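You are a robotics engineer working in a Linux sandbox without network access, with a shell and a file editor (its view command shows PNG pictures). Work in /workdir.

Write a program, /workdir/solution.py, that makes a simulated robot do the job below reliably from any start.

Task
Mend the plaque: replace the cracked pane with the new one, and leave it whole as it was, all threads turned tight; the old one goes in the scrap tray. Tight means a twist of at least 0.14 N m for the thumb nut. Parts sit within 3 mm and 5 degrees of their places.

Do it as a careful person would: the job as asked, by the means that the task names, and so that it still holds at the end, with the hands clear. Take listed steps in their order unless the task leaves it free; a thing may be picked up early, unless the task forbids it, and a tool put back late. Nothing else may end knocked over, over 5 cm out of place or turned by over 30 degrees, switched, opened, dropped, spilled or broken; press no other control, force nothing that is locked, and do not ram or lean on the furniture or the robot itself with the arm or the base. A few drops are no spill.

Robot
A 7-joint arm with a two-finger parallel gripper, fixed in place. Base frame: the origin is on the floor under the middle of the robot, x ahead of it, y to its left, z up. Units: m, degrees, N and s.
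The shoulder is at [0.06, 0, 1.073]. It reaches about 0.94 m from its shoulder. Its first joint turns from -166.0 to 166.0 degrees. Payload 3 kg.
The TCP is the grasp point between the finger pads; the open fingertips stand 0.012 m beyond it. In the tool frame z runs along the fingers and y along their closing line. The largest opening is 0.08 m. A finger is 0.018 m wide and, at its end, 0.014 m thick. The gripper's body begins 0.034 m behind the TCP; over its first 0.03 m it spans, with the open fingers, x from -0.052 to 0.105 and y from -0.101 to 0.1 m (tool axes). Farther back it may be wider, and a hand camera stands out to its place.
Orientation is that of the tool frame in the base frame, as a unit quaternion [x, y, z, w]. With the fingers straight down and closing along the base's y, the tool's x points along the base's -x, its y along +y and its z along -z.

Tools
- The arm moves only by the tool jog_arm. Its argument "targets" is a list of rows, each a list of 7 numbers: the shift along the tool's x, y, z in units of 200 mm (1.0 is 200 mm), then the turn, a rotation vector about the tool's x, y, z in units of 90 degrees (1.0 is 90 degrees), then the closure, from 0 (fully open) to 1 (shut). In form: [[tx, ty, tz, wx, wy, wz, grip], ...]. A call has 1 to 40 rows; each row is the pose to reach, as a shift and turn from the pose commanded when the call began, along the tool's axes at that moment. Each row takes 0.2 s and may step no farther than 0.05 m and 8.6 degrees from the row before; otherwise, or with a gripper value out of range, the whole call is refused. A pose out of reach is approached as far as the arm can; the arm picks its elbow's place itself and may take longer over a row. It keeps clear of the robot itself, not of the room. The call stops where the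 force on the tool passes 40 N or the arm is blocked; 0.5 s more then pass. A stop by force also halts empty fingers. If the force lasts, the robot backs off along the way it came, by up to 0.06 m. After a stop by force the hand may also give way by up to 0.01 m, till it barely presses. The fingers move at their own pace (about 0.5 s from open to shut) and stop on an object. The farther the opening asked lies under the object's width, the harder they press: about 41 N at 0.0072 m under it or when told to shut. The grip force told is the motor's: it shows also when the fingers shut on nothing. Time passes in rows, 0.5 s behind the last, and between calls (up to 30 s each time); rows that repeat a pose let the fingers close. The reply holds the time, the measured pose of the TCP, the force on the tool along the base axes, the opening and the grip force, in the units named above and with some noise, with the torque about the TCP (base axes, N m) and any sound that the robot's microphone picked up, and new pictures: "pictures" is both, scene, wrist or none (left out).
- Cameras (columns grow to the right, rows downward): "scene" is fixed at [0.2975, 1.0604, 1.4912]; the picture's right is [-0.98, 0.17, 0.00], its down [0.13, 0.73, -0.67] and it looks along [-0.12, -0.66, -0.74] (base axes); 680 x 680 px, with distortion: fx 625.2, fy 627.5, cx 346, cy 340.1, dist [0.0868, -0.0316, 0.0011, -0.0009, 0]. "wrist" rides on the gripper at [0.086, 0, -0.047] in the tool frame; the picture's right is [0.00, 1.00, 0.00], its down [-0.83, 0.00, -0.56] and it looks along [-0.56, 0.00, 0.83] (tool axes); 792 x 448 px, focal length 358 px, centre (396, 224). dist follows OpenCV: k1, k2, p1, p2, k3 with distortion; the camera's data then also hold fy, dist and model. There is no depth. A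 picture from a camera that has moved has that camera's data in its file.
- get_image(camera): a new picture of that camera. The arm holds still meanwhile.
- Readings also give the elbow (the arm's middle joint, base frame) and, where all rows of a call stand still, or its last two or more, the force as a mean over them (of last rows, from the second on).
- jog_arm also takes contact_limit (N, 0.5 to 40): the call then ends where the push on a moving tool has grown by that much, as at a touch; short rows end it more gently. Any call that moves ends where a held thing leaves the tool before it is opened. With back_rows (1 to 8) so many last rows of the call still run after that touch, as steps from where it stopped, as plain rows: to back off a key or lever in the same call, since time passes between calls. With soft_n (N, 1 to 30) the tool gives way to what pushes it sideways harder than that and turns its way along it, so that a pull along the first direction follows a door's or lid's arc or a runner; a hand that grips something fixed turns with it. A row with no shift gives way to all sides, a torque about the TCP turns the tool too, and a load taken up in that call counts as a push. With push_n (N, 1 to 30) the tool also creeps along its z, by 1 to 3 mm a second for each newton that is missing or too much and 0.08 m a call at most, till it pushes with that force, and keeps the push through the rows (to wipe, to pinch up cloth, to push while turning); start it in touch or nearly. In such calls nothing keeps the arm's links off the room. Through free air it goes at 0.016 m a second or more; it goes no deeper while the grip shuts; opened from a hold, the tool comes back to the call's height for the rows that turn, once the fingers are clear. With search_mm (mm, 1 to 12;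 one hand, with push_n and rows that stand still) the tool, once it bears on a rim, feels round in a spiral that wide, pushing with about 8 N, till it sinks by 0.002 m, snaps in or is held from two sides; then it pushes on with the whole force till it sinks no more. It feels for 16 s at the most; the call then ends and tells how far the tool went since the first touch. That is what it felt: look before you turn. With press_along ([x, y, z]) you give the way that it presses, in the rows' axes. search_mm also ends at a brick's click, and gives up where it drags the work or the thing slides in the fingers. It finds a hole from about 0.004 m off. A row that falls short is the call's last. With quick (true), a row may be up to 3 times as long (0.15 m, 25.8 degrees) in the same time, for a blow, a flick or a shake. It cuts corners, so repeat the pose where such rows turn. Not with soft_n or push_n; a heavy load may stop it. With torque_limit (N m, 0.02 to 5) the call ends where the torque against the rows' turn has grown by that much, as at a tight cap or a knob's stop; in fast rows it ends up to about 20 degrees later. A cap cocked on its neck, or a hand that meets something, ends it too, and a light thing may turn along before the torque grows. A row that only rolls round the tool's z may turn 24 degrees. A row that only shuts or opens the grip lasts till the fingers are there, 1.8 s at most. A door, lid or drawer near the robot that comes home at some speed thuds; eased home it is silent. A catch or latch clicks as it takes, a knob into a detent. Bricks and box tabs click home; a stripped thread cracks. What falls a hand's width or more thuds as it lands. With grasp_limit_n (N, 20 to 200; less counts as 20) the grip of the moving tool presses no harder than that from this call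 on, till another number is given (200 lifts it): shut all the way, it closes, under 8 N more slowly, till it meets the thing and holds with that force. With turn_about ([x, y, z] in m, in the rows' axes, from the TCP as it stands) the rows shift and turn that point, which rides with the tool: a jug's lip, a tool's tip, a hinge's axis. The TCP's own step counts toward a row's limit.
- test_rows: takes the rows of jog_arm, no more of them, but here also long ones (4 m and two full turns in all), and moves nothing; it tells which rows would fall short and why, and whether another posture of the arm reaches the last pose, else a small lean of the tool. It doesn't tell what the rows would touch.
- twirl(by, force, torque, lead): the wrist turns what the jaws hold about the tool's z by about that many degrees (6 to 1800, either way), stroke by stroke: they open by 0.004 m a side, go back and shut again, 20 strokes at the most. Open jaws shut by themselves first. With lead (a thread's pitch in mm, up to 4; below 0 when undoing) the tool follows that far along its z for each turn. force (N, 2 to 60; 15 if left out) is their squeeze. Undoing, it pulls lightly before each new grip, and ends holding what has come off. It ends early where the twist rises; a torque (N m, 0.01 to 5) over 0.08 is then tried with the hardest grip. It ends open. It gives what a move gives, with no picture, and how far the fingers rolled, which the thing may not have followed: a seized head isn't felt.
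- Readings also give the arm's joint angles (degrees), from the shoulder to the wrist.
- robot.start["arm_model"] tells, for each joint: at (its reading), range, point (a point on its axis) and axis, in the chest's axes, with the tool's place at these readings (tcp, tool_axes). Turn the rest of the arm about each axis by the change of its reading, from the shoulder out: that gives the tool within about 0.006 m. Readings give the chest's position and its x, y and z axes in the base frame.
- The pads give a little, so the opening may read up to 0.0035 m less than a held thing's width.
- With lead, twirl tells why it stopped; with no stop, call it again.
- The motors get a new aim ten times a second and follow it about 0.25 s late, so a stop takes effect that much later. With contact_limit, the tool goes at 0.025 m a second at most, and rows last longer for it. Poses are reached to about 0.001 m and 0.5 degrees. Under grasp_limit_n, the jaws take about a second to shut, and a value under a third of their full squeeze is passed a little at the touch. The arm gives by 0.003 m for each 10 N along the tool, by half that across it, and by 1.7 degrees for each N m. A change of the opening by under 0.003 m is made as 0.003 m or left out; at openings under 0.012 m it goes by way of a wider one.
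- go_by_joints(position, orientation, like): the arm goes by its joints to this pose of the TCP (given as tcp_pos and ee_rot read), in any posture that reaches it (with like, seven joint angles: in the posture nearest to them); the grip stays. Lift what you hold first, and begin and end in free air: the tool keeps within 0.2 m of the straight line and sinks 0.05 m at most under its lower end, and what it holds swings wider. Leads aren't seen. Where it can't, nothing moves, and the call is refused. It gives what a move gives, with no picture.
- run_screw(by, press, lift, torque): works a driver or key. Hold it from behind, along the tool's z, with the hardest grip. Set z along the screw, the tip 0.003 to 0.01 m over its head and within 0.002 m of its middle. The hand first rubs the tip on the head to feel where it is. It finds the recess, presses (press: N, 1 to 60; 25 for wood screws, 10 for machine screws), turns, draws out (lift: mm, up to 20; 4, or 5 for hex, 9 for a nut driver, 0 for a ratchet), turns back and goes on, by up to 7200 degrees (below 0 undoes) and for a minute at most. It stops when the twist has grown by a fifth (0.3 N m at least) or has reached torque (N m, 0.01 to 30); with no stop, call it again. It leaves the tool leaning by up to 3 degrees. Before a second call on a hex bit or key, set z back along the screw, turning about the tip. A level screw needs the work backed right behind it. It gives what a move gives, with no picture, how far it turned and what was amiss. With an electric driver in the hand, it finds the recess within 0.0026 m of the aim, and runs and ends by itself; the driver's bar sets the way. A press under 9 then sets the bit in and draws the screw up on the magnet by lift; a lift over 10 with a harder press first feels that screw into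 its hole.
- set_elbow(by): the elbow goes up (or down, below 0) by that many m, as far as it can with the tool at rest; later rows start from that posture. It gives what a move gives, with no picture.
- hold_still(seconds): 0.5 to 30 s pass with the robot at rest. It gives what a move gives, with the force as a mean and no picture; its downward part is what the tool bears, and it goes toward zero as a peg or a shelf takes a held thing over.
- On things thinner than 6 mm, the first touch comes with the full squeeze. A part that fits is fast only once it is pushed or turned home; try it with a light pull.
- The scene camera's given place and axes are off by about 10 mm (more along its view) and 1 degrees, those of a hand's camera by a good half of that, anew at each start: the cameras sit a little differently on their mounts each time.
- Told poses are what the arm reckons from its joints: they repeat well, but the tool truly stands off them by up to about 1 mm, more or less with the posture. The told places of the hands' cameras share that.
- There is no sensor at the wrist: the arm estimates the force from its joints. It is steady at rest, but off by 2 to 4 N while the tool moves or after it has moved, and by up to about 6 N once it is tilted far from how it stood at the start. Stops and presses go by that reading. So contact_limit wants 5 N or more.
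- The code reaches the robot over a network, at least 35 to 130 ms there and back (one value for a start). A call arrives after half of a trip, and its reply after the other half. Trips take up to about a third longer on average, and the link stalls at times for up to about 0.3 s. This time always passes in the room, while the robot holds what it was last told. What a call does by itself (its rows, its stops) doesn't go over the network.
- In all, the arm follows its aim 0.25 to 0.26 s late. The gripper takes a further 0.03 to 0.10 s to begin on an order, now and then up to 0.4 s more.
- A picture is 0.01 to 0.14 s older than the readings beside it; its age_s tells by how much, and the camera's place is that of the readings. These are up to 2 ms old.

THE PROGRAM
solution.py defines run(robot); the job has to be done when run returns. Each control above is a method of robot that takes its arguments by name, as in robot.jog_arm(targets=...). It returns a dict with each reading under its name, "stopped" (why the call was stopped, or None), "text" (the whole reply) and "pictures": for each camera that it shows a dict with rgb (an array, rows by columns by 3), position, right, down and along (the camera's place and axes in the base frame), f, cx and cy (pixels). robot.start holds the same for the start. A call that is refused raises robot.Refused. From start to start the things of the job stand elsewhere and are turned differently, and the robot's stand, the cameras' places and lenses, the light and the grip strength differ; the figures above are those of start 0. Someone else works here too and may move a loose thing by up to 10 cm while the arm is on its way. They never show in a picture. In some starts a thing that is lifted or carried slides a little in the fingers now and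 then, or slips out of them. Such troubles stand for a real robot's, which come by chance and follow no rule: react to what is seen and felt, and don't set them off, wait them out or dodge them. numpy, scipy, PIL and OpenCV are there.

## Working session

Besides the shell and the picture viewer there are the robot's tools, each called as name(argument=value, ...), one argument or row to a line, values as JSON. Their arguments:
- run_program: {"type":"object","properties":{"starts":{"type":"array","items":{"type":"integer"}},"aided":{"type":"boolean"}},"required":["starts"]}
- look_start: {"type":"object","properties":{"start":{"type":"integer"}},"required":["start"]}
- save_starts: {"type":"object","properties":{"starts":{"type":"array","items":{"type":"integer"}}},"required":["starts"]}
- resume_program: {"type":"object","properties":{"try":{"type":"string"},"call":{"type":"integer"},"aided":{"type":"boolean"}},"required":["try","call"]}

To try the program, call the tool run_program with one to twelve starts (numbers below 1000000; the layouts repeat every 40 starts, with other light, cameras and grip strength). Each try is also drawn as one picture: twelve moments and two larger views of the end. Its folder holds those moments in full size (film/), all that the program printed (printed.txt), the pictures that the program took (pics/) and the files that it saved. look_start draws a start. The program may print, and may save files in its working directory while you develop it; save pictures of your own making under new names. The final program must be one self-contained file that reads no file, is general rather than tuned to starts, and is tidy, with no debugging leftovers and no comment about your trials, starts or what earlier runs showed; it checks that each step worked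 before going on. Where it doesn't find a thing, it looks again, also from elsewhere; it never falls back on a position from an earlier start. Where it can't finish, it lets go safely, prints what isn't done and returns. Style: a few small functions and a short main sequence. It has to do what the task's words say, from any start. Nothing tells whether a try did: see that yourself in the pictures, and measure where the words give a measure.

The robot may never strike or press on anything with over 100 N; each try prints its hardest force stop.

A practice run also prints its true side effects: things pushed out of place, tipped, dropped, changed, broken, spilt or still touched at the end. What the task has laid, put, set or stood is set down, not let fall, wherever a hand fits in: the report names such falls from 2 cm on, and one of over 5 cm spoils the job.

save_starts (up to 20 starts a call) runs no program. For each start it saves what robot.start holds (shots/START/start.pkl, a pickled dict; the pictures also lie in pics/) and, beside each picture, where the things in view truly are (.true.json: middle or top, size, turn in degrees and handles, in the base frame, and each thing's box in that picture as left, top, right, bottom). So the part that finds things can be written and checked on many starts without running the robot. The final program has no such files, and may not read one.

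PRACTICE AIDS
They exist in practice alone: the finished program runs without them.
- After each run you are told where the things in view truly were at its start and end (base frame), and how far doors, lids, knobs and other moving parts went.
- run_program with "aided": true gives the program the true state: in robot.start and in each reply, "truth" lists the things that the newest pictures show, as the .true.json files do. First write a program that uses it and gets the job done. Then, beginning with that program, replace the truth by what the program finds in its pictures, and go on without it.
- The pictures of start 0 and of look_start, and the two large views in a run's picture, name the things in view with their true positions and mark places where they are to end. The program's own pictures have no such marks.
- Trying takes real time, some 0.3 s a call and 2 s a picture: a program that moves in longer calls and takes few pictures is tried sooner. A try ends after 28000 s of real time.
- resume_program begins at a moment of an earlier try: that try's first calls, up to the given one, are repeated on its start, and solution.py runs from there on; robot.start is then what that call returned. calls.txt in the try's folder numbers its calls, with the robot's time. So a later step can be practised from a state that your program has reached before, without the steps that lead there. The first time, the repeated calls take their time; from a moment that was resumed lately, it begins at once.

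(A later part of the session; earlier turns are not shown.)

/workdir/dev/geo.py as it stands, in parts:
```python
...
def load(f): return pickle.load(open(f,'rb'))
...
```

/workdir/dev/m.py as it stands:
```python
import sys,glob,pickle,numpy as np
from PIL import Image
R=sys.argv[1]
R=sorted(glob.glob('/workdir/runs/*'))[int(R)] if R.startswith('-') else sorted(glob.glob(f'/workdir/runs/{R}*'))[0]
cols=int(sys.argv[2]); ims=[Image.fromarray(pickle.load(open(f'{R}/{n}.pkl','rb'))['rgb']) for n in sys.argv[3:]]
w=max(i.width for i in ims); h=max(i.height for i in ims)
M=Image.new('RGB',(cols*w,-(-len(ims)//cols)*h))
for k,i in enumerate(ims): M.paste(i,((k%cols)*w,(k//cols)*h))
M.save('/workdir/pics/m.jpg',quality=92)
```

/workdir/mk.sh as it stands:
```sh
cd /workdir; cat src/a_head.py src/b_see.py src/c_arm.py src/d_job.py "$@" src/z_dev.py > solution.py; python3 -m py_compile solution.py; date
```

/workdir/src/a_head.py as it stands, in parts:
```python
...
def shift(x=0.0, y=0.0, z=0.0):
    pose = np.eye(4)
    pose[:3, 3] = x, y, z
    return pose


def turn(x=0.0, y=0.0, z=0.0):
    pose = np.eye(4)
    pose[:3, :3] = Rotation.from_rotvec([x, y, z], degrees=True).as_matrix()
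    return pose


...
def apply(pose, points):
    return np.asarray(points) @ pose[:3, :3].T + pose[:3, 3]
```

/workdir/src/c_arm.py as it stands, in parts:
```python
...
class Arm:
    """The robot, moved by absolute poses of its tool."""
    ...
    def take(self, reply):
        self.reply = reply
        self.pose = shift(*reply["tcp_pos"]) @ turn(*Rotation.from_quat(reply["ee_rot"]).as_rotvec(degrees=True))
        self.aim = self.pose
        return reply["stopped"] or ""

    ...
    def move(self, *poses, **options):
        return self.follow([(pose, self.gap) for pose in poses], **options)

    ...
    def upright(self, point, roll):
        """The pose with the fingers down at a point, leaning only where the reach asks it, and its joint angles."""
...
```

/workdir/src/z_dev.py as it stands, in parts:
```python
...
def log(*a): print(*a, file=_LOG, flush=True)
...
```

View /workdir/pics/m.jpg

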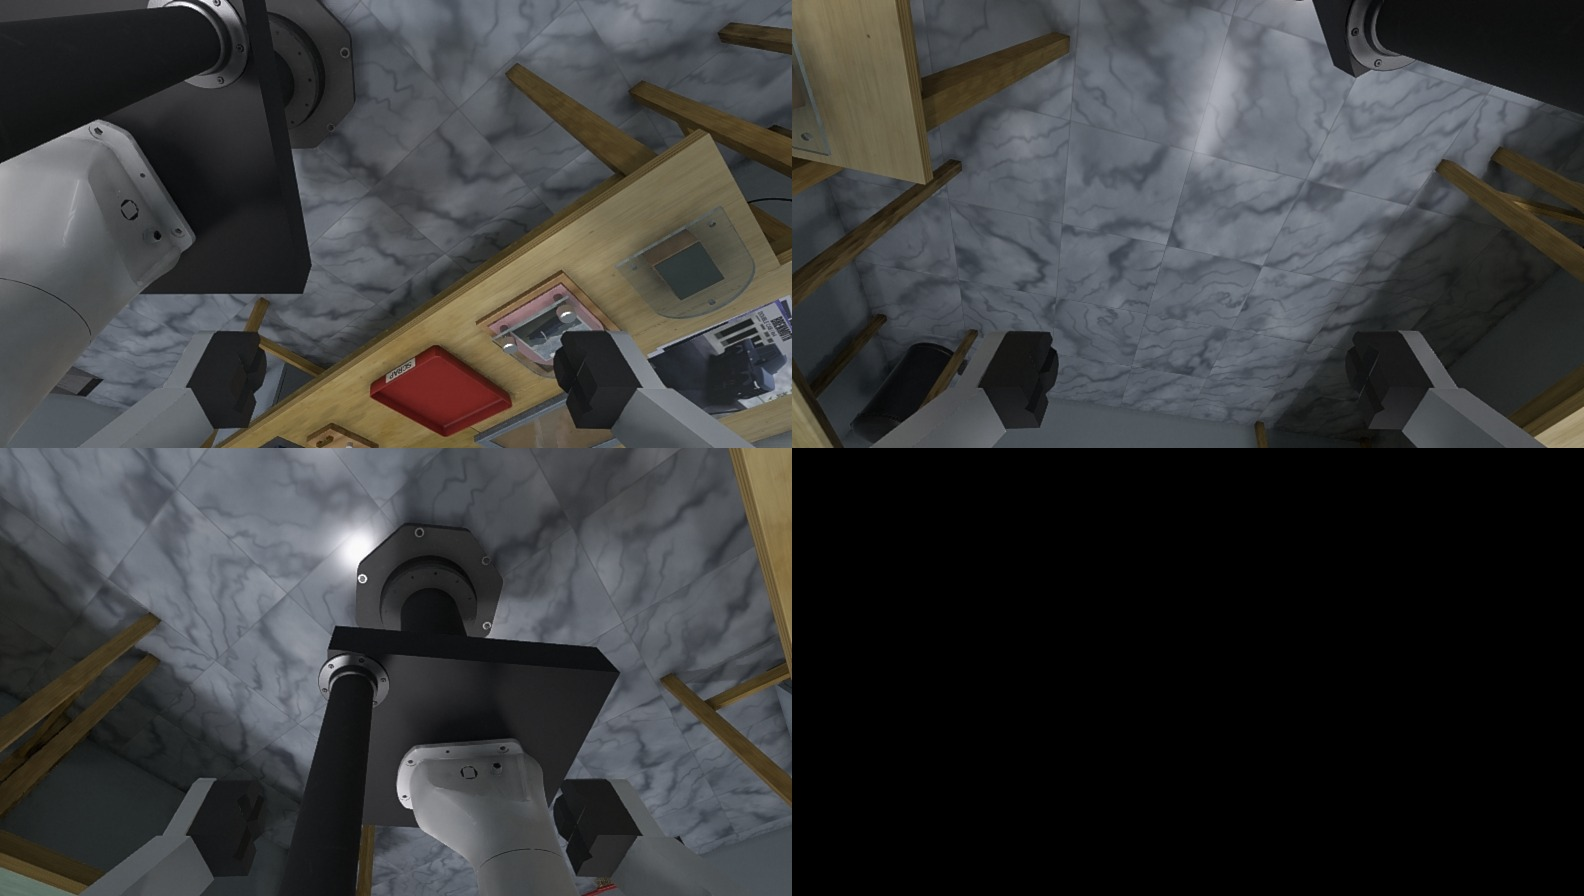

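```bash
cd /workdir && cat > dev/tri.py <<'E'
import pickle,numpy as np
def ray(f,u,v):
    d=pickle.load(open(f,'rb')); r=np.array(d['right'])*(u-d['cx'])/d['f']+np.array(d['down'])*(v-d['cy'])/d['f']+np.array(d['along']); return np.array(d['position']),r/np.linalg.norm(r)
def tri(*rs):
    A=sum(np.eye(3)-np.outer(r,r) for p,r in rs); b=sum((np.eye(3)-np.outer(r,r))@p for p,r in rs); return np.linalg.solve(A,b).round(3)
if __name__=='__main__':
    R='runs/023_start4/'
    print(tri(ray(R+'010.pkl',208,42),ray(R+'014.pkl',352,234),ray(R+'012.pkl',1383-792,35)))
    print(tri(ray(R+'010.pkl',303,292),ray(R+'014.pkl',619,224)))
E
python3 dev/tri.py
```

```text
[-0.163  0.19   0.765]
[0.168 0.217 0.736]
```

```bash
cd /workdir && cat > dev/e2.py <<'E'
def run(robot):
    arm=Arm(robot)
    def go(goal,like=None):
        try:
            kw={} if like is None else dict(like=[float(a) for a in like])
            arm.take(robot.go_by_joints(position=goal[:3,3].tolist(),orientation=Rotation.from_matrix(goal[:3,:3]).as_quat().tolist(),**kw)); log('OK',goal[:3,3],like is None,arm.reply['elbow']); return True
        except robot.Refused: log('no',goal[:3,3])
    goal,like=arm.upright(np.array([.24,.55,1.02]),0)
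    if go(goal): go(goal,like); return
    for r,h,z in ((.7,117,1.05),(.7,100,1.05),(.6,117,.85),(.6,100,.85),(.5,117,1.05),(.5,100,1.05),(.4,100,1.05),(.4,60,1.05),(.7,117,1.25)):
        p=np.r_[arm.shoulder[:2]+r*np.array([np.cos(np.radians(h)),np.sin(np.radians(h))]),z]
        if go(*arm.upright(p,0)) and go(goal,like): return
    for k in range(8):
        o=arm.aim[:3,3]-arm.shoulder; o[2]=0; o/=np.linalg.norm(o)
        try: arm.move(shift(*.05*o)@arm.aim); log(arm.reply['elbow'])
        except Trouble as e: log(e)
        if go(goal,like): return
E
./mk.sh dev/e2.py
```

```text
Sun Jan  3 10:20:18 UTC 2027
```

run_program(
  starts=[4],
  aided=true,
)

```text
start 4: the program ran to its end; ended at 11 s after 26 calls; force stops 0; side effects: none; picture: runs/024_start4/film.png
truly, at the start (base frame, m): new pane middle [0.12, 0.742, 0.752], turned -45.0 degrees; thumb nut middle [0.178, 0.586, 0.765], turned -45.0 degrees; thumb nut middle [0.246, 0.518, 0.765], turned -45.0 degrees; thumb nut middle [0.31, 0.65, 0.765], turned -45.0 degrees; cracked pane middle [0.261, 0.601, 0.756], turned -45.0 degrees; scrap top [0.431, 0.432, 0.724], turned -45.0 degrees
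truly, at the end (base frame, m): new pane middle [0.12, 0.742, 0.752], turned -45.0 degrees; thumb nut middle [0.178, 0.586, 0.765], turned -45.0 degrees; thumb nut middle [0.246, 0.518, 0.765], turned -45.0 degrees; thumb nut middle [0.31, 0.65, 0.765], turned -45.0 degrees; cracked pane middle [0.261, 0.601, 0.756], turned -45.0 degrees; scrap top [0.431, 0.432, 0.724], turned -45.0 degrees
```

```bash
cd /workdir && for d in runs/024*; do grep -v ">>" $d/log.txt | cut -c1-200; done
```

```text
1 go REFUSED it found no way there; nothing moved
no [0.24 0.55 1.02]
2 go REFUSED it found no way there; nothing moved
no [-0.2577  0.6238  1.05  ]
3 go REFUSED it found no way there; nothing moved
no [-0.0615  0.6895  1.05  ]
4 go REFUSED it found no way there; nothing moved
no [-0.2123  0.5347  0.85  ]
5 go REFUSED it found no way there; nothing moved
no [-0.0441  0.591   0.85  ]
6 go REFUSED it found no way there; nothing moved
no [-0.1669  0.4456  1.05  ]
7 go REFUSED it found no way there; nothing moved
no [-0.0267  0.4925  1.05  ]
8 go REFUSED it found no way there; nothing moved
no [-0.0094  0.394   1.05  ]
9 go REFUSED it found no way there; nothing moved
no [0.2601 0.3465 1.05  ]
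10 go REFUSED it found no way there; nothing moved
no [-0.2577  0.6238  1.25  ]
11  jog_ t3 [-145.4 -430.4  338.9] F [ 0. -1. -0.] Tz 0.02 g 80.1 0 q 37 -53 67 134 48 78 80 
[-0.1709, -0.078, 1.29]
12 go REFUSED it found no way there; nothing moved
no [0.24 0.55 1.02]
13  jog_ t4 [-193.1 -414.9  338.6] F [-0. -0.  1.] Tz -0.03 g 80.1 0 q 24 -60 74 124 56 85 77 
[-0.2101, -0.033, 1.2529]
14 go REFUSED it found no way there; nothing moved
no [0.24 0.55 1.02]
15  jog_ t5 [-240.6 -400.2  339. ] F [ 1.  0. -1.] Tz 0.02 g 80.1 0 q 15 -60 79 114 58 87 78 
[-0.2169, 0.01, 1.2458]
16 go REFUSED it found no way there; nothing moved
no [0.24 0.55 1.02]
17  jog_ t7 [-288.  -384.8  338.9] F [ 1.  0. -1.] Tz 0.04 g 80.1 0 q 6 -59 85 104 58 87 82 
[-0.2141, 0.054, 1.243]
18 go REFUSED it found no way there; nothing moved
no [0.24 0.55 1.02]
19  jog_ t8 [-329.4 -371.   338.7] F [ 1.  1. -0.] Tz 0.02 g 80.1 0 q -5 -76 77 92 75 102 80 out of reach, approached as far as the arm can: row 2 (row 2: the arm would meet the robot's body; short by
a pose is out of reach
20 go REFUSED it found no way there; nothing moved
no [0.24 0.55 1.02]
21  jog_ t9 [-329.2 -370.9  338.9] F [ 1.  1. -0.] Tz 0.07 g 80.1 0 q -5 -76 77 92 75 102 80 out of reach, approached as far as the arm can: row 1 (row 1: the arm would meet the robot's body; short by
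a pose is out of reach
22 go REFUSED it found no way there; nothing moved
no [0.24 0.55 1.02]
23  jog_ t10 [-329.2 -370.9  338.9] F [ 1.  1. -0.] Tz 0.05 g 80.1 0 q -5 -76 77 92 75 102 80 out of reach, approached as far as the arm can: row 1 (row 1: the arm would meet the robot's body; short b
a pose is out of reach
24 go REFUSED it found no way there; nothing moved
no [0.24 0.55 1.02]
25  jog_ t11 [-329.2 -370.9  338.9] F [ 1.  1. -0.] Tz 0.05 g 80.1 0 q -5 -76 77 92 75 102 80 out of reach, approached as far as the arm can: row 1 (row 1: the arm would meet the robot's body; short b
a pose is out of reach
26 go REFUSED it found no way there; nothing moved
no [0.24 0.55 1.02]
```

```bash
cd /workdir && cat > dev/e2.py <<'E'
def run(robot):
    arm=Arm(robot)
    def go(goal,like=None):
        try:
            kw={} if like is None else dict(like=[float(a) for a in like])
            arm.take(robot.go_by_joints(position=goal[:3,3].tolist(),orientation=Rotation.from_matrix(goal[:3,:3]).as_quat().tolist(),**kw)); log('OK',goal[:3,3],like is None,arm.reply['elbow']); return True
        except robot.Refused: pass
    def at(r,h,z): return np.r_[arm.shoulder[:2]+r*np.array([np.cos(np.radians(h)),np.sin(np.radians(h))]),z]
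    goal,like=arm.upright(np.array([.24,.55,1.02]),0)
    for h in range(125,200,12):
        try: arm.move(shift(*at(.5,h,1.1)-arm.aim[:3,3])@arm.aim); log(h,arm.reply['elbow'],arm.reply['tcp_pos'])
        except Trouble as e: log(e)
        if go(goal,like): return
    robot.get_image(camera='wrist')
    for h in (-120,-60,0):
        go(*arm.upright(at(.4,h,1.2),0))
        if go(goal,like): return
E
./mk.sh dev/e2.py
```

```text
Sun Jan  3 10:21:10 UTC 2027
```

run_program(
  starts=[4],
  aided=true,
)

```text
start 4: the program ran to its end; ended at 24 s after 19 calls; force stops 0; side effects: none; picture: runs/025_start4/film.png
truly, at the start (base frame, m): new pane middle [0.12, 0.742, 0.752], turned -45.0 degrees; thumb nut middle [0.178, 0.586, 0.765], turned -45.0 degrees; thumb nut middle [0.246, 0.518, 0.765], turned -45.0 degrees; thumb nut middle [0.31, 0.65, 0.765], turned -45.0 degrees; cracked pane middle [0.261, 0.601, 0.756], turned -45.0 degrees; scrap top [0.431, 0.432, 0.724], turned -45.0 degrees
truly, at the end (base frame, m): new pane middle [0.12, 0.742, 0.752], turned -45.0 degrees; thumb nut middle [0.178, 0.586, 0.765], turned -45.0 degrees; thumb nut middle [0.246, 0.518, 0.765], turned -45.0 degrees; thumb nut middle [0.31, 0.65, 0.765], turned -45.0 degrees; cracked pane middle [0.261, 0.601, 0.756], turned -45.0 degrees; scrap top [0.431, 0.432, 0.724], turned -45.0 degrees; arched plaque middle [0.261, 0.601, 0.742], turned -45.0 degrees; scrap tray middle [0.431, 0.432, 0.733], turned -45.0 degrees
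```

```bash
cd /workdir && for d in runs/025*; do grep -v ">>" $d/log.txt | cut -c1-200; done
```

```text
1  jog_ t1 [-209.6 -480.4  380.1] F [ 1.  1. -1.] Tz 0.05 g 80.1 0 q 39 -43 71 122 41 79 94 
125 [-0.141, -0.0618, 1.3229] [-0.2263, 0.4096, 1.1001]
2 go REFUSED it found no way there; nothing moved
3  jog_ t4 [-216.9 -584.8  380.2] F [ 0.  0. -1.] Tz -0.01 g 80.1 0 q 49 -48 71 122 45 82 103 
137 [-0.1399, -0.11, 1.3059] [-0.3053, 0.3409, 1.1002]
4 go REFUSED it found no way there; nothing moved
5  jog_ t5 [-202.2 -687.7  380.6] F [-0.  1. -2.] Tz 0.17 g 80.1 0 q 58 -53 71 121 49 85 112 
149 [-0.1301, -0.1591, 1.2859] [-0.3676, 0.2577, 1.1006]
6 go REFUSED it found no way there; nothing moved
7  jog_ t6 [-167.1 -785.6  380.6] F [-0. -0. -1.] Tz -0.11 g 80.1 0 q 65 -65 69 120 57 94 119 
161 [-0.126, -0.2141, 1.2358] [-0.412, 0.1637, 1.1006]
8 go REFUSED it found no way there; nothing moved
9  jog_ t8 [-116.9 -865.1  380.4] F [-2.  0. -1.] Tz 0.08 g 80.1 0 q 57 -99 54 118 81 126 119 out of reach, approached as far as the arm can: row 3 (row 3: joint 2, 7 at its end (1 is at the shoulder)
a pose is out of reach
10 go REFUSED it found no way there; nothing moved
11  jog_ t9 [-109.5 -870.6  381.9] F [-1.  1. -0.] Tz 0.1 g 80.1 0 q 58 -99 54 118 80 126 119 out of reach, approached as far as the arm can: row 1 (row 1: joint 2, 7 at its end (1 is at the shoulder)
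a pose is out of reach
12 go REFUSED it found no way there; nothing moved
13  jog_ t10 [-106.1 -872.7  381.7] F [-1.  1. -1.] Tz 0.06 g 80.1 0 q 58 -99 54 118 80 126 119 out of reach, approached as far as the arm can: row 1 (row 1: joint 2, 7 at its end (1 is at the shoulde
a pose is out of reach
14 go REFUSED it found no way there; nothing moved
15  PIC
16 go REFUSED it found no way there; nothing moved
17 go REFUSED it found no way there; nothing moved
18 go go_b t19 [ 669.  -670.9  480.1] F [1. 0. 1.] Tz 0.12 g 80.1 0 q -60 -29 0 128 0 81 0 
OK [ 0.2601 -0.3463  1.2   ] False [0.021, 0.0699, 1.39]
19 go go_b t24 [ 20.4 -51.5 299.8] F [2. 0. 0.] Tz 0.15 g 80.1 0 q 67 8 5 116 -1 56 1 
OK [0.24 0.55 1.02] False [0.1021, 0.119, 1.3739]
```

```bash
cd /workdir && grep -c REFUSED runs/018*/log.txt | tr '\n' ' '; echo; for s in 1 11 14; do grep -B9 -A16 "lay_on_studs PIC" runs/018_start$s/log.txt | grep -v "look" | cut -c1-150; echo; done; grep -h "## seat" runs/018*/log.txt
```

```text
runs/018_start1/log.txt:0 runs/018_start10/log.txt:0 runs/018_start11/log.txt:0 runs/018_start12/log.txt:0 runs/018_start14/log.txt:0 runs/018_start15/log.txt:0 runs/018_start2/log.txt:0 runs/018_start3/log.txt:0 runs/018_start4/log.txt:2 runs/018_start6/log.txt:0 runs/018_start8/log.txt:0 runs/018_start9/log.txt:0 
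107 lift_new_pane jog_ t381 [-200.  -111.1   35. ] F [ 0.  4. -1.] Tz -0.13 g 26.7 0 q 100 51 -13 101 -95 45 51 
108 grip<lift_new_pane jog_ t382 [-199.6 -110.9   36.9] F [0. 3. 2.] Tz -0.21 g 9.7 39 q 101 51 -14 101 -96 46 53 
      >> NEW(-200.1,-26.2,33 y0 t1 h6)
109 lift_new_pane jog_ t385 [-199.9 -108.    74.2] F [-1.  4. -4.] Tz -0.3 g 3.6 39 q 105 49 -16 104 -101 54 60 
      >> NEW(-200.8,-24.1,50 y0 t16 h52)
110 rise<lift_new_pane jog_ t386 [-199.8 -107.9  109.3] F [-0.  4. -4.] Tz -0.19 g 3.6 39 q 105 44 -16 106 -100 54 58 
      >> NEW(-200.1,-24.8,85 y0 t16 h52)
111 lay_on_studs jog_ t388 [ -0.4 -78.6 110. ] F [ 1.  4. -4.] Tz -0.16 g 3.6 39 q 98 37 -27 123 -126 46 77 
      >> NEW(-1.4,4.2,83 y1 t18 h57)
112 lay_on_studs PIC
113 lay_on_studs jog_ t390 [ -0.1 -79.1  91.6] F [ 0.  5. -4.] Tz -0.01 g 3.6 39 q 97 40 -26 122 -127 48 79 
      >> NEW(-1.4,4.2,66 y0 t17 h56)
114 lay_on_studs jog_ t393 [ -2.  -84.5  54.4] F [-0. -4.  4.] Tz 0.04 g 9.7 39 q 91 41 -26 116 -118 25 61 
      >> NEW(-1.4,1.3,42 y0 t5 h24)
115 grip<lay_on_studs jog_ t395 [ -2.6 -84.9  54.9] F [ 1.  3. -2.] Tz -0.04 g 30.4 1 q 91 41 -25 116 -119 26 63 
      >> NEW(-0.0,1.3,37 y0 t1 h8)
116 lay_on_studs jog_ t397 [  -6.4 -100.3   68.5] F [ 1.  3. -1.] Tz 0.09 g 30.3 0 q 92 38 -26 119 -116 25 59 
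      >> NEW(-0.0,1.3,36 y0 t0 h4)
117 rise<lay_on_studs jog_ t399 [  -6.3 -100.7  168.5] F [ 1.  2. -1.] Tz -0.04 g 30.3 0 q 96 23 -30 126 -105 24 41 
## seat [0.66, 0.39, 0.26] [0.2 0.6] [ 0.  0. -0.]
122 travel<feel<seat_pane go_b t412 [ -0.7 -22.  124.4] F [ 1. -1.  1.] Tz -0.01 g 30.3 0 q 55 38 6 98 -6 44 3 
123 grip<feel<seat_pane jog_ t413 [ -0.7 -22.1 124.2] F [ 1. -1.  1.] Tz 0.0 g 24.3 0 q 55 38 6 98 -6 44 3 

107 lift_new_pane jog_ t389 [-200.1 -112.3   35.8] F [ 4. -0.  4.] Tz 0.31 g 26.7 0 q 108 56 -11 92 -82 52 44 
108 grip<lift_new_pane jog_ t390 [-200.6 -112.2   37.4] F [ 4. -1.  6.] Tz 0.17 g 9.7 37 q 108 56 -11 92 -82 52 45 
      >> NEW(-200.5,-27.1,33 y0 t1 h6)
109 lift_new_pane jog_ t393 [-200.8 -108.6   74.8] F [ 2. -1. -0.] Tz 0.12 g 3.7 36 q 114 55 -16 93 -86 58 51 
      >> NEW(-200.5,-24.3,50 y0 t16 h53)
110 rise<lift_new_pane jog_ t394 [-200.7 -108.9  108.9] F [ 2. -1.  2.] Tz 0.18 g 3.7 37 q 114 50 -16 96 -86 59 50 
      >> NEW(-200.5,-24.3,85 y0 t16 h52)
111 lay_on_studs jog_ t397 [ -0.3 -78.1 109.5] F [ 4. -2.  1.] Tz 0.3 g 3.7 37 q 109 37 -26 122 -109 49 68 
      >> NEW(-0.4,4.7,82 y0 t18 h58)
112 lay_on_studs PIC
      >> NEW(0.3,5.4,83 y0 t18 h58)
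113 lay_on_studs jog_ t399 [ -0.4 -79.9  92.4] F [ 4. -3.  1.] Tz 0.49 g 3.7 37 q 109 40 -25 121 -110 50 71 
      >> NEW(-1.1,4.0,67 y0 t17 h56)
114 lay_on_studs jog_ t402 [ -2.2 -84.8  55.2] F [ 1. -7.  4.] Tz 0.2 g 9.7 37 q 102 40 -23 117 -100 30 53 
      >> NEW(-1.8,1.9,43 y0 t6 h24)
115 grip<lay_on_studs jog_ t404 [ -2.5 -85.1  56.2] F [ 2. -1.  1.] Tz 0.03 g 30.1 0 q 102 40 -23 117 -101 31 54 
      >> NEW(-1.8,1.9,41 y-1 t4 h17)
116 lay_on_studs jog_ t406 [  -7.1 -100.5   68.9] F [ 3. -2.  0.] Tz 0.15 g 30.1 0 q 102 37 -23 120 -97 31 50 
117 rise<lay_on_studs jog_ t408 [  -6.5 -101.2  168.8] F [ 4. -2.  1.] Tz 0.21 g 30.1 0 q 102 22 -23 126 -90 34 35 
## seat [0.31, 0.44, 0.4] [ 0.8 -1.8] [0.  0.  0.5]
122 travel<feel<seat_pane go_b t421 [ -0.1 -24.1 124.4] F [ 1. -1.  2.] Tz 0.0 g 30.1 0 q 78 36 -8 102 7 42 -4 
123 grip<feel<seat_pane jog_ t422 [  0.  -24.2 124.4] F [ 1. -1.  2.] Tz 0.0 g 24.2 0 q 78 36 -8 102 7 42 -4 

107 lift_new_pane jog_ t395 [-199.8 -112.8   35. ] F [0. 2. 3.] Tz -0.08 g 27.0 0 q 99 56 -17 93 -93 40 47 
108 grip<lift_new_pane jog_ t396 [-199.9 -112.8   36.3] F [1. 1. 5.] Tz -0.08 g 9.6 32 q 99 56 -17 93 -93 41 48 
      >> NEW(-200.1,-26.7,33 y0 t1 h6)
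109 lift_new_pane jog_ t399 [-200.1 -108.9   73.5] F [1. 2. 0.] Tz 0.03 g 3.6 32 q 104 54 -21 95 -99 48 57 
      >> NEW(-200.1,-23.9,51 y0 t16 h51)
110 rise<lift_new_pane jog_ t400 [-200.3 -109.1  108.9] F [1. 2. 1.] Tz 0.04 g 3.6 32 q 105 50 -21 98 -99 48 55 
      >> NEW(-200.1,-23.9,86 y0 t16 h52)
111 lay_on_studs jog_ t403 [ -1.4 -79.8 110.3] F [-0.  2.  3.] Tz -0.2 g 3.6 32 q 97 43 -30 114 -125 40 76 
      >> NEW(-1.4,5.1,85 y0 t18 h57)
112 lay_on_studs PIC
113 lay_on_studs jog_ t405 [ -1.4 -80.3  91.8] F [-0.  3.  1.] Tz 0.08 g 3.6 32 q 96 45 -29 113 -125 41 77 
      >> NEW(-1.4,3.7,66 y0 t17 h57)
114 lay_on_studs jog_ t408 [ -3.4 -86.   54. ] F [ 1. -6.  6.] Tz -0.12 g 9.3 32 q 90 47 -29 106 -112 19 56 
      >> NEW(-2.1,1.6,42 y0 t6 h25)
115 grip<lay_on_studs jog_ t410 [ -3.8 -86.3  54.3] F [0. 3. 2.] Tz -0.02 g 30.0 0 q 90 47 -29 106 -113 20 58 
      >> NEW(-2.1,1.6,41 y-1 t4 h17)
116 lay_on_studs jog_ t411 [  -8.  -101.2   68.2] F [0. 3. 2.] Tz -0.12 g 30.0 0 q 92 44 -29 110 -110 19 54 
117 rise<lay_on_studs jog_ t413 [  -7.6 -101.8  168. ] F [ 3.  1. -0.] Tz 0.16 g 30.0 0 q 95 30 -33 117 -100 18 36 
## seat [0.38, 0.46, 0.39] [-1.7437 -0.3731] [ 0.    0.   -2.25]
122 travel<feel<seat_pane go_b t426 [ -2.7 -23.6 124.1] F [0. 3. 0.] Tz 0.08 g 30.0 0 q 64 46 -6 85 6 50 -3 
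123 grip<feel<seat_pane jog_ t427 [ -2.6 -23.5 124.1] F [0. 3. 0.] Tz 0.07 g 24.0 0 q 64 46 -6 85 6 50 -3 
124 feel<seat_pane jog_ t428 [ -2.4 -24.2  68.5] F [-1. -0. -0.] Tz 0.03 g 24.0 0 q 64 51 -5 83 6 45 -3 

## seat [0.66, 0.39, 0.26] [0.2 0.6] [ 0.  0. -0.]
## seat [0.64, 0.39, 0.28] [0.2 0.6] [ 0.   -0.   -0.25]
## seat [0.31, 0.44, 0.4] [ 0.8 -1.8] [0.  0.  0.5]
## seat [0.64, 0.4, 0.28] [-0.2  0. ] [ 0.   0.  -0.5]
## seat [0.69, 0.42, 0.27] [0.6 0.6] [0.   0.   0.25]
## seat [0.38, 0.46, 0.39] [-1.7437 -0.3731] [ 0.    0.   -2.25]
## seat [0.65, 0.41, 0.28] [-0.2 -0.8] [0.  0.  0.5]
## seat [0.66, 0.42, 0.34] [0.8 0.6] [ 0.    0.   -0.25]
## seat [0.68, 0.41, 0.29] [0.6 0.6] [0.   0.   0.25]
## seat [0.69, 0.43, 0.28] [0.6 0.6] [ 0.  0. -0.]
## seat [0.64, 0.4, 0.26] [0.  0.4] [ 0.    0.   -0.25]
## seat [0.62, 0.34, 0.28] [1.4 0.6] [ 0.  0. -0.]
```

```bash
cd /workdir && grep -h "lay_in_tray PIC" runs/018_start{1,11}/log.txt; python3 dev/m.py 018_start1 2 112 ../018_start14/112 ../018_start9/112 $(grep -h "lay_in_tray PIC" runs/018_start1/log.txt | awk '{printf "%03d",$1}')
```

```text
73 lay_in_tray PIC
73 lay_in_tray PIC
```

View /workdir/pics/m.jpg

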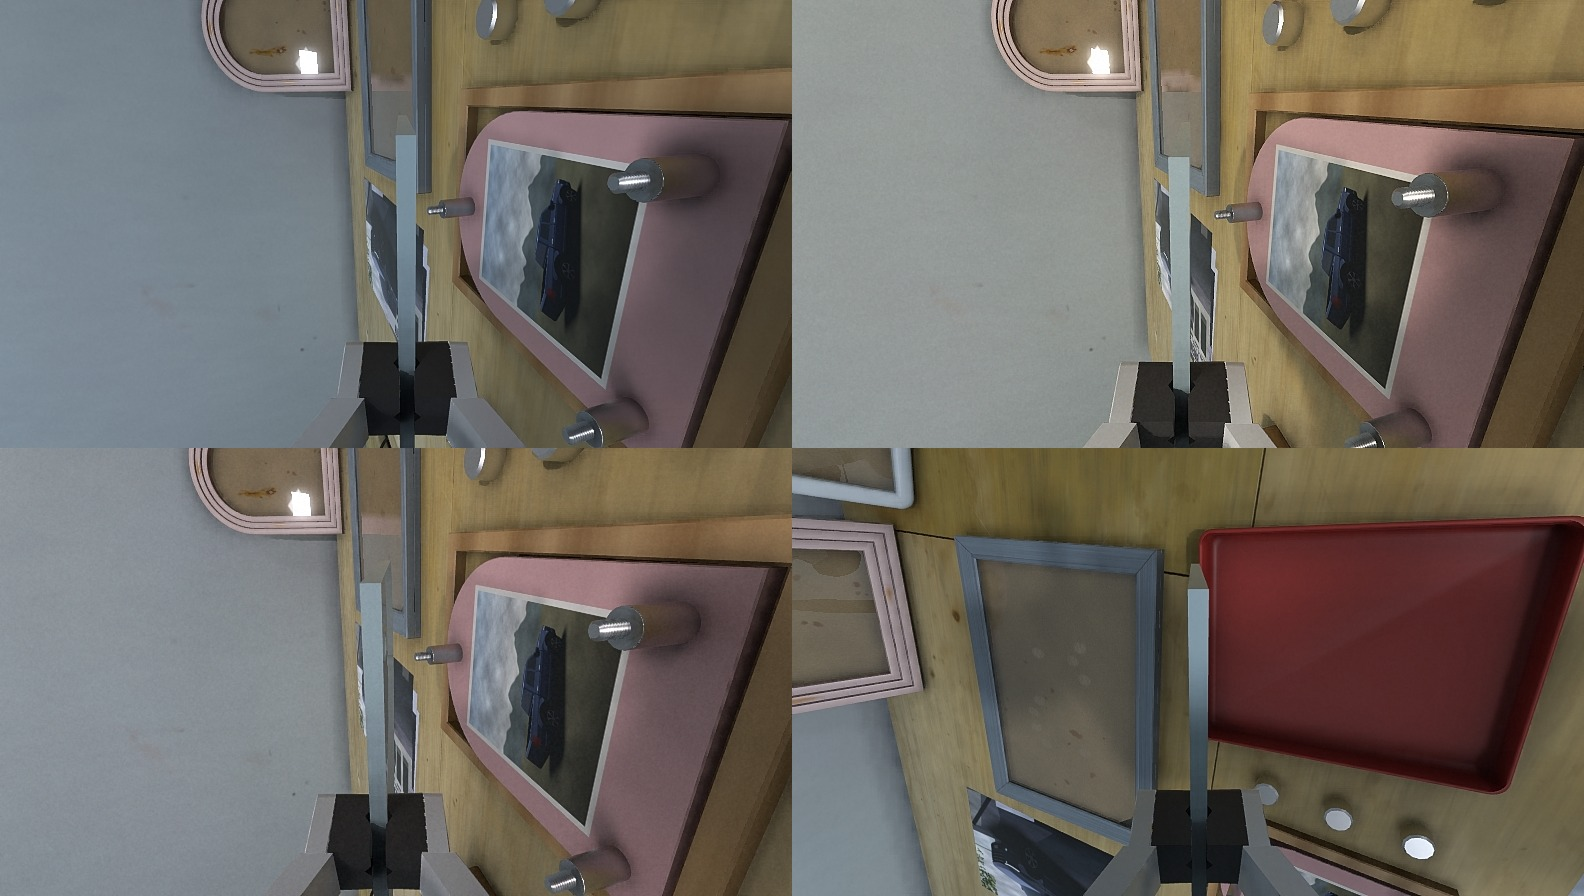

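```bash
cd /workdir && cat > dev/reach.py <<'E'
import pickle,json,glob,numpy as np
exec(''.join(open(f'src/{n}.py').read() for n in ('a_head','b_see','c_arm')))
class R: pass
seen=set()
for s in range(40):
    r=R(); r.start=pickle.load(open(f'shots/{s}/start.pkl','rb')); arm=Arm(r)
    T=[t for f in glob.glob(f'shots/{s}/**/*.true.json',recursive=True) for t in (lambda j:j if isinstance(j,list) else j['things'])(json.load(open(f))) if t['name']=='cracked pane'][0]
    k=tuple(np.round(T['centre'][:2],2))+(round(T['yaw']/45)*45,)
    if k in seen: continue
    seen.add(k); F=shift(*T['centre'][:2],.72)@turn(z=T['yaw'])
    def lean(p):
        try: P,l=arm.upright(apply(F,p),0); return round(np.degrees(np.arccos(-P[2,2].clip(-1,1))),1)
        except Trouble: return None
    print(s,apply(np.linalg.inv(F),arm.shoulder).round(2),[lean(p) for p in ([0,.0695,.052],[.115,.06,.014],[.115,.09,.014],[.115,.16,.014],[.03,.12,.014])])
E
python3 dev/reach.py | sed 's/np.float64//g'; sed -n '/^1[2-9] /p;/^2[0-9] /p' runs/018_start14/log.txt | cut -c1-150
```

```text
0 [ 0.23 -0.57  0.35] [(0.0), (0.0), (0.0), (0.0), (0.0)]
1 [ 0.18 -0.67  0.35] [(0.0), (0.0), (0.0), (14.0), (4.2)]
2 [ 0.13 -0.67  0.35] [(0.0), (0.0), (0.0), (13.3), (1.8)]
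4 [ 0.28 -0.57  0.35] [(0.0), (0.0), (0.0), (0.0), (0.0)]
5 [ 0.04 -0.6   0.35] [(0.0), (0.0), (0.0), (0.0), (0.0)]
6 [ 0.23 -0.67  0.35] [(0.0), (0.0), (0.0), (16.3), (7.8)]
7 [ 0.08 -0.72  0.35] [(0.0), (0.0), (6.3), None, (17.8)]
8 [ 0.23 -0.62  0.35] [(0.0), (0.0), (0.0), (0.0), (0.0)]
10 [ 0.18 -0.57  0.35] [(0.0), (0.0), (0.0), (0.0), (0.0)]
11 [ 0.28 -0.62  0.35] [(0.0), (0.0), (0.0), (2.0), (0.0)]
12 [ 0.08 -0.67  0.35] [(0.0), (0.0), (0.0), (13.0), (0.2)]
13 [ 0.13 -0.62  0.35] [(0.0), (0.0), (0.0), (0.0), (0.0)]
14 [ 0.18 -0.72  0.35] [(4.0), (0.0), (6.8), None, (23.0)]
16 [ 0.13 -0.72  0.35] [(1.3), (0.0), (6.3), None, (19.7)]
12 look<find_plaque PIC
13 travel<remove_nut go_b t26 [ -0.3  69.  102.2] F [0. 2. 1.] Tz -0.02 g 80.1 0 q 61 68 -6 48 7 60 43 
14 grip<remove_nut jog_ t28 [ -0.4  69.1 102.3] F [0. 2. 1.] Tz -0.01 g 36.3 0 q 61 68 -6 48 7 60 43 
15 remove_nut jog_ t30 [-0.8 68.8 52.7] F [2. 2. 1.] Tz 0.05 g 36.3 0 q 61 74 -6 44 7 58 43 
16 spin_nut<remove_nut jog_ t41 [-0.4 69.2 53.3] F [-0.  1. -1.] Tz -0.04 g 28.5 0 q 57 74 3 43 -3 58 1 
17 spin_nut<remove_nut jog_ t51 [-0.4 69.4 54.7] F [1. 2. 0.] Tz -0.06 g 28.5 0 q 53 75 11 43 -12 59 -41 
18 spin_nut<remove_nut jog_ t62 [-0.2 69.1 54.9] F [2. 1. 0.] Tz 0.01 g 28.5 0 q 52 75 15 43 -16 60 -85 
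19 spin_nut<remove_nut jog_ t73 [-0.7 68.6 56.3] F [1. 1. 1.] Tz -0.13 g 28.5 0 q 49 76 22 43 -24 60 -128 
20 spin_nut<remove_nut jog_ t85 [-0.9 69.2 57.1] F [3. 1. 0.] Tz 0.02 g 21.3 32 q 49 76 21 42 -23 61 -128 
21 spin_nut<remove_nut jog_ t93 [-0.  68.7 58.7] F [ 1. -2. -1.] Tz -0.06 g 28.5 0 q 59 74 -1 44 1 58 45 
22 remove_nut twir t103 [-0.  67.  64.7] F [ 1.  2. -0.] Tz 0.09 g 21.6 18 q 45 75 29 46 -32 61 -185 fingers rolled: -240.0|strokes: 2|stopped: it has
23 remove_nut jog_ t107 [114.3  60.3  28.1] F [ 2.  0. -2.] Tz 0.15 g 21.3 31 q 43 72 13 51 -15 58 -80 
24 touch<remove_nut jog_ t110 [114.2  60.6  16.3] F [ 1.  1. -0.] Tz 0.08 g 21.3 31 q 43 74 13 49 -15 58 -80 stopped in row 10: the force on the tool 
25 grip<remove_nut jog_ t111 [114.2  60.6  16.3] F [ 1.  1. -1.] Tz 0.08 g 36.3 0 q 43 74 13 49 -15 58 -80 
26 rise<remove_nut jog_ t113 [114.4  60.  115.9] F [ 0.  1. -0.] Tz 0.01 g 36.3 0 q 42 62 15 57 -15 62 -79 
27 travel<remove_nut go_b t116 [ 47.3 -71.1 102.7] F [0. 1. 4.] Tz 0.07 g 36.3 0 q 61 39 -5 101 5 40 42 
28 grip<remove_nut jog_ t117 [ 47.3 -71.1 102.4] F [0. 1. 3.] Tz 0.06 g 36.3 0 q 61 39 -5 101 5 40 42 
29 remove_nut jog_ t120 [ 47.3 -70.9  52.6] F [0. 2. 1.] Tz 0.06 g 36.3 0 q 61 44 -4 100 5 36 42 
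```

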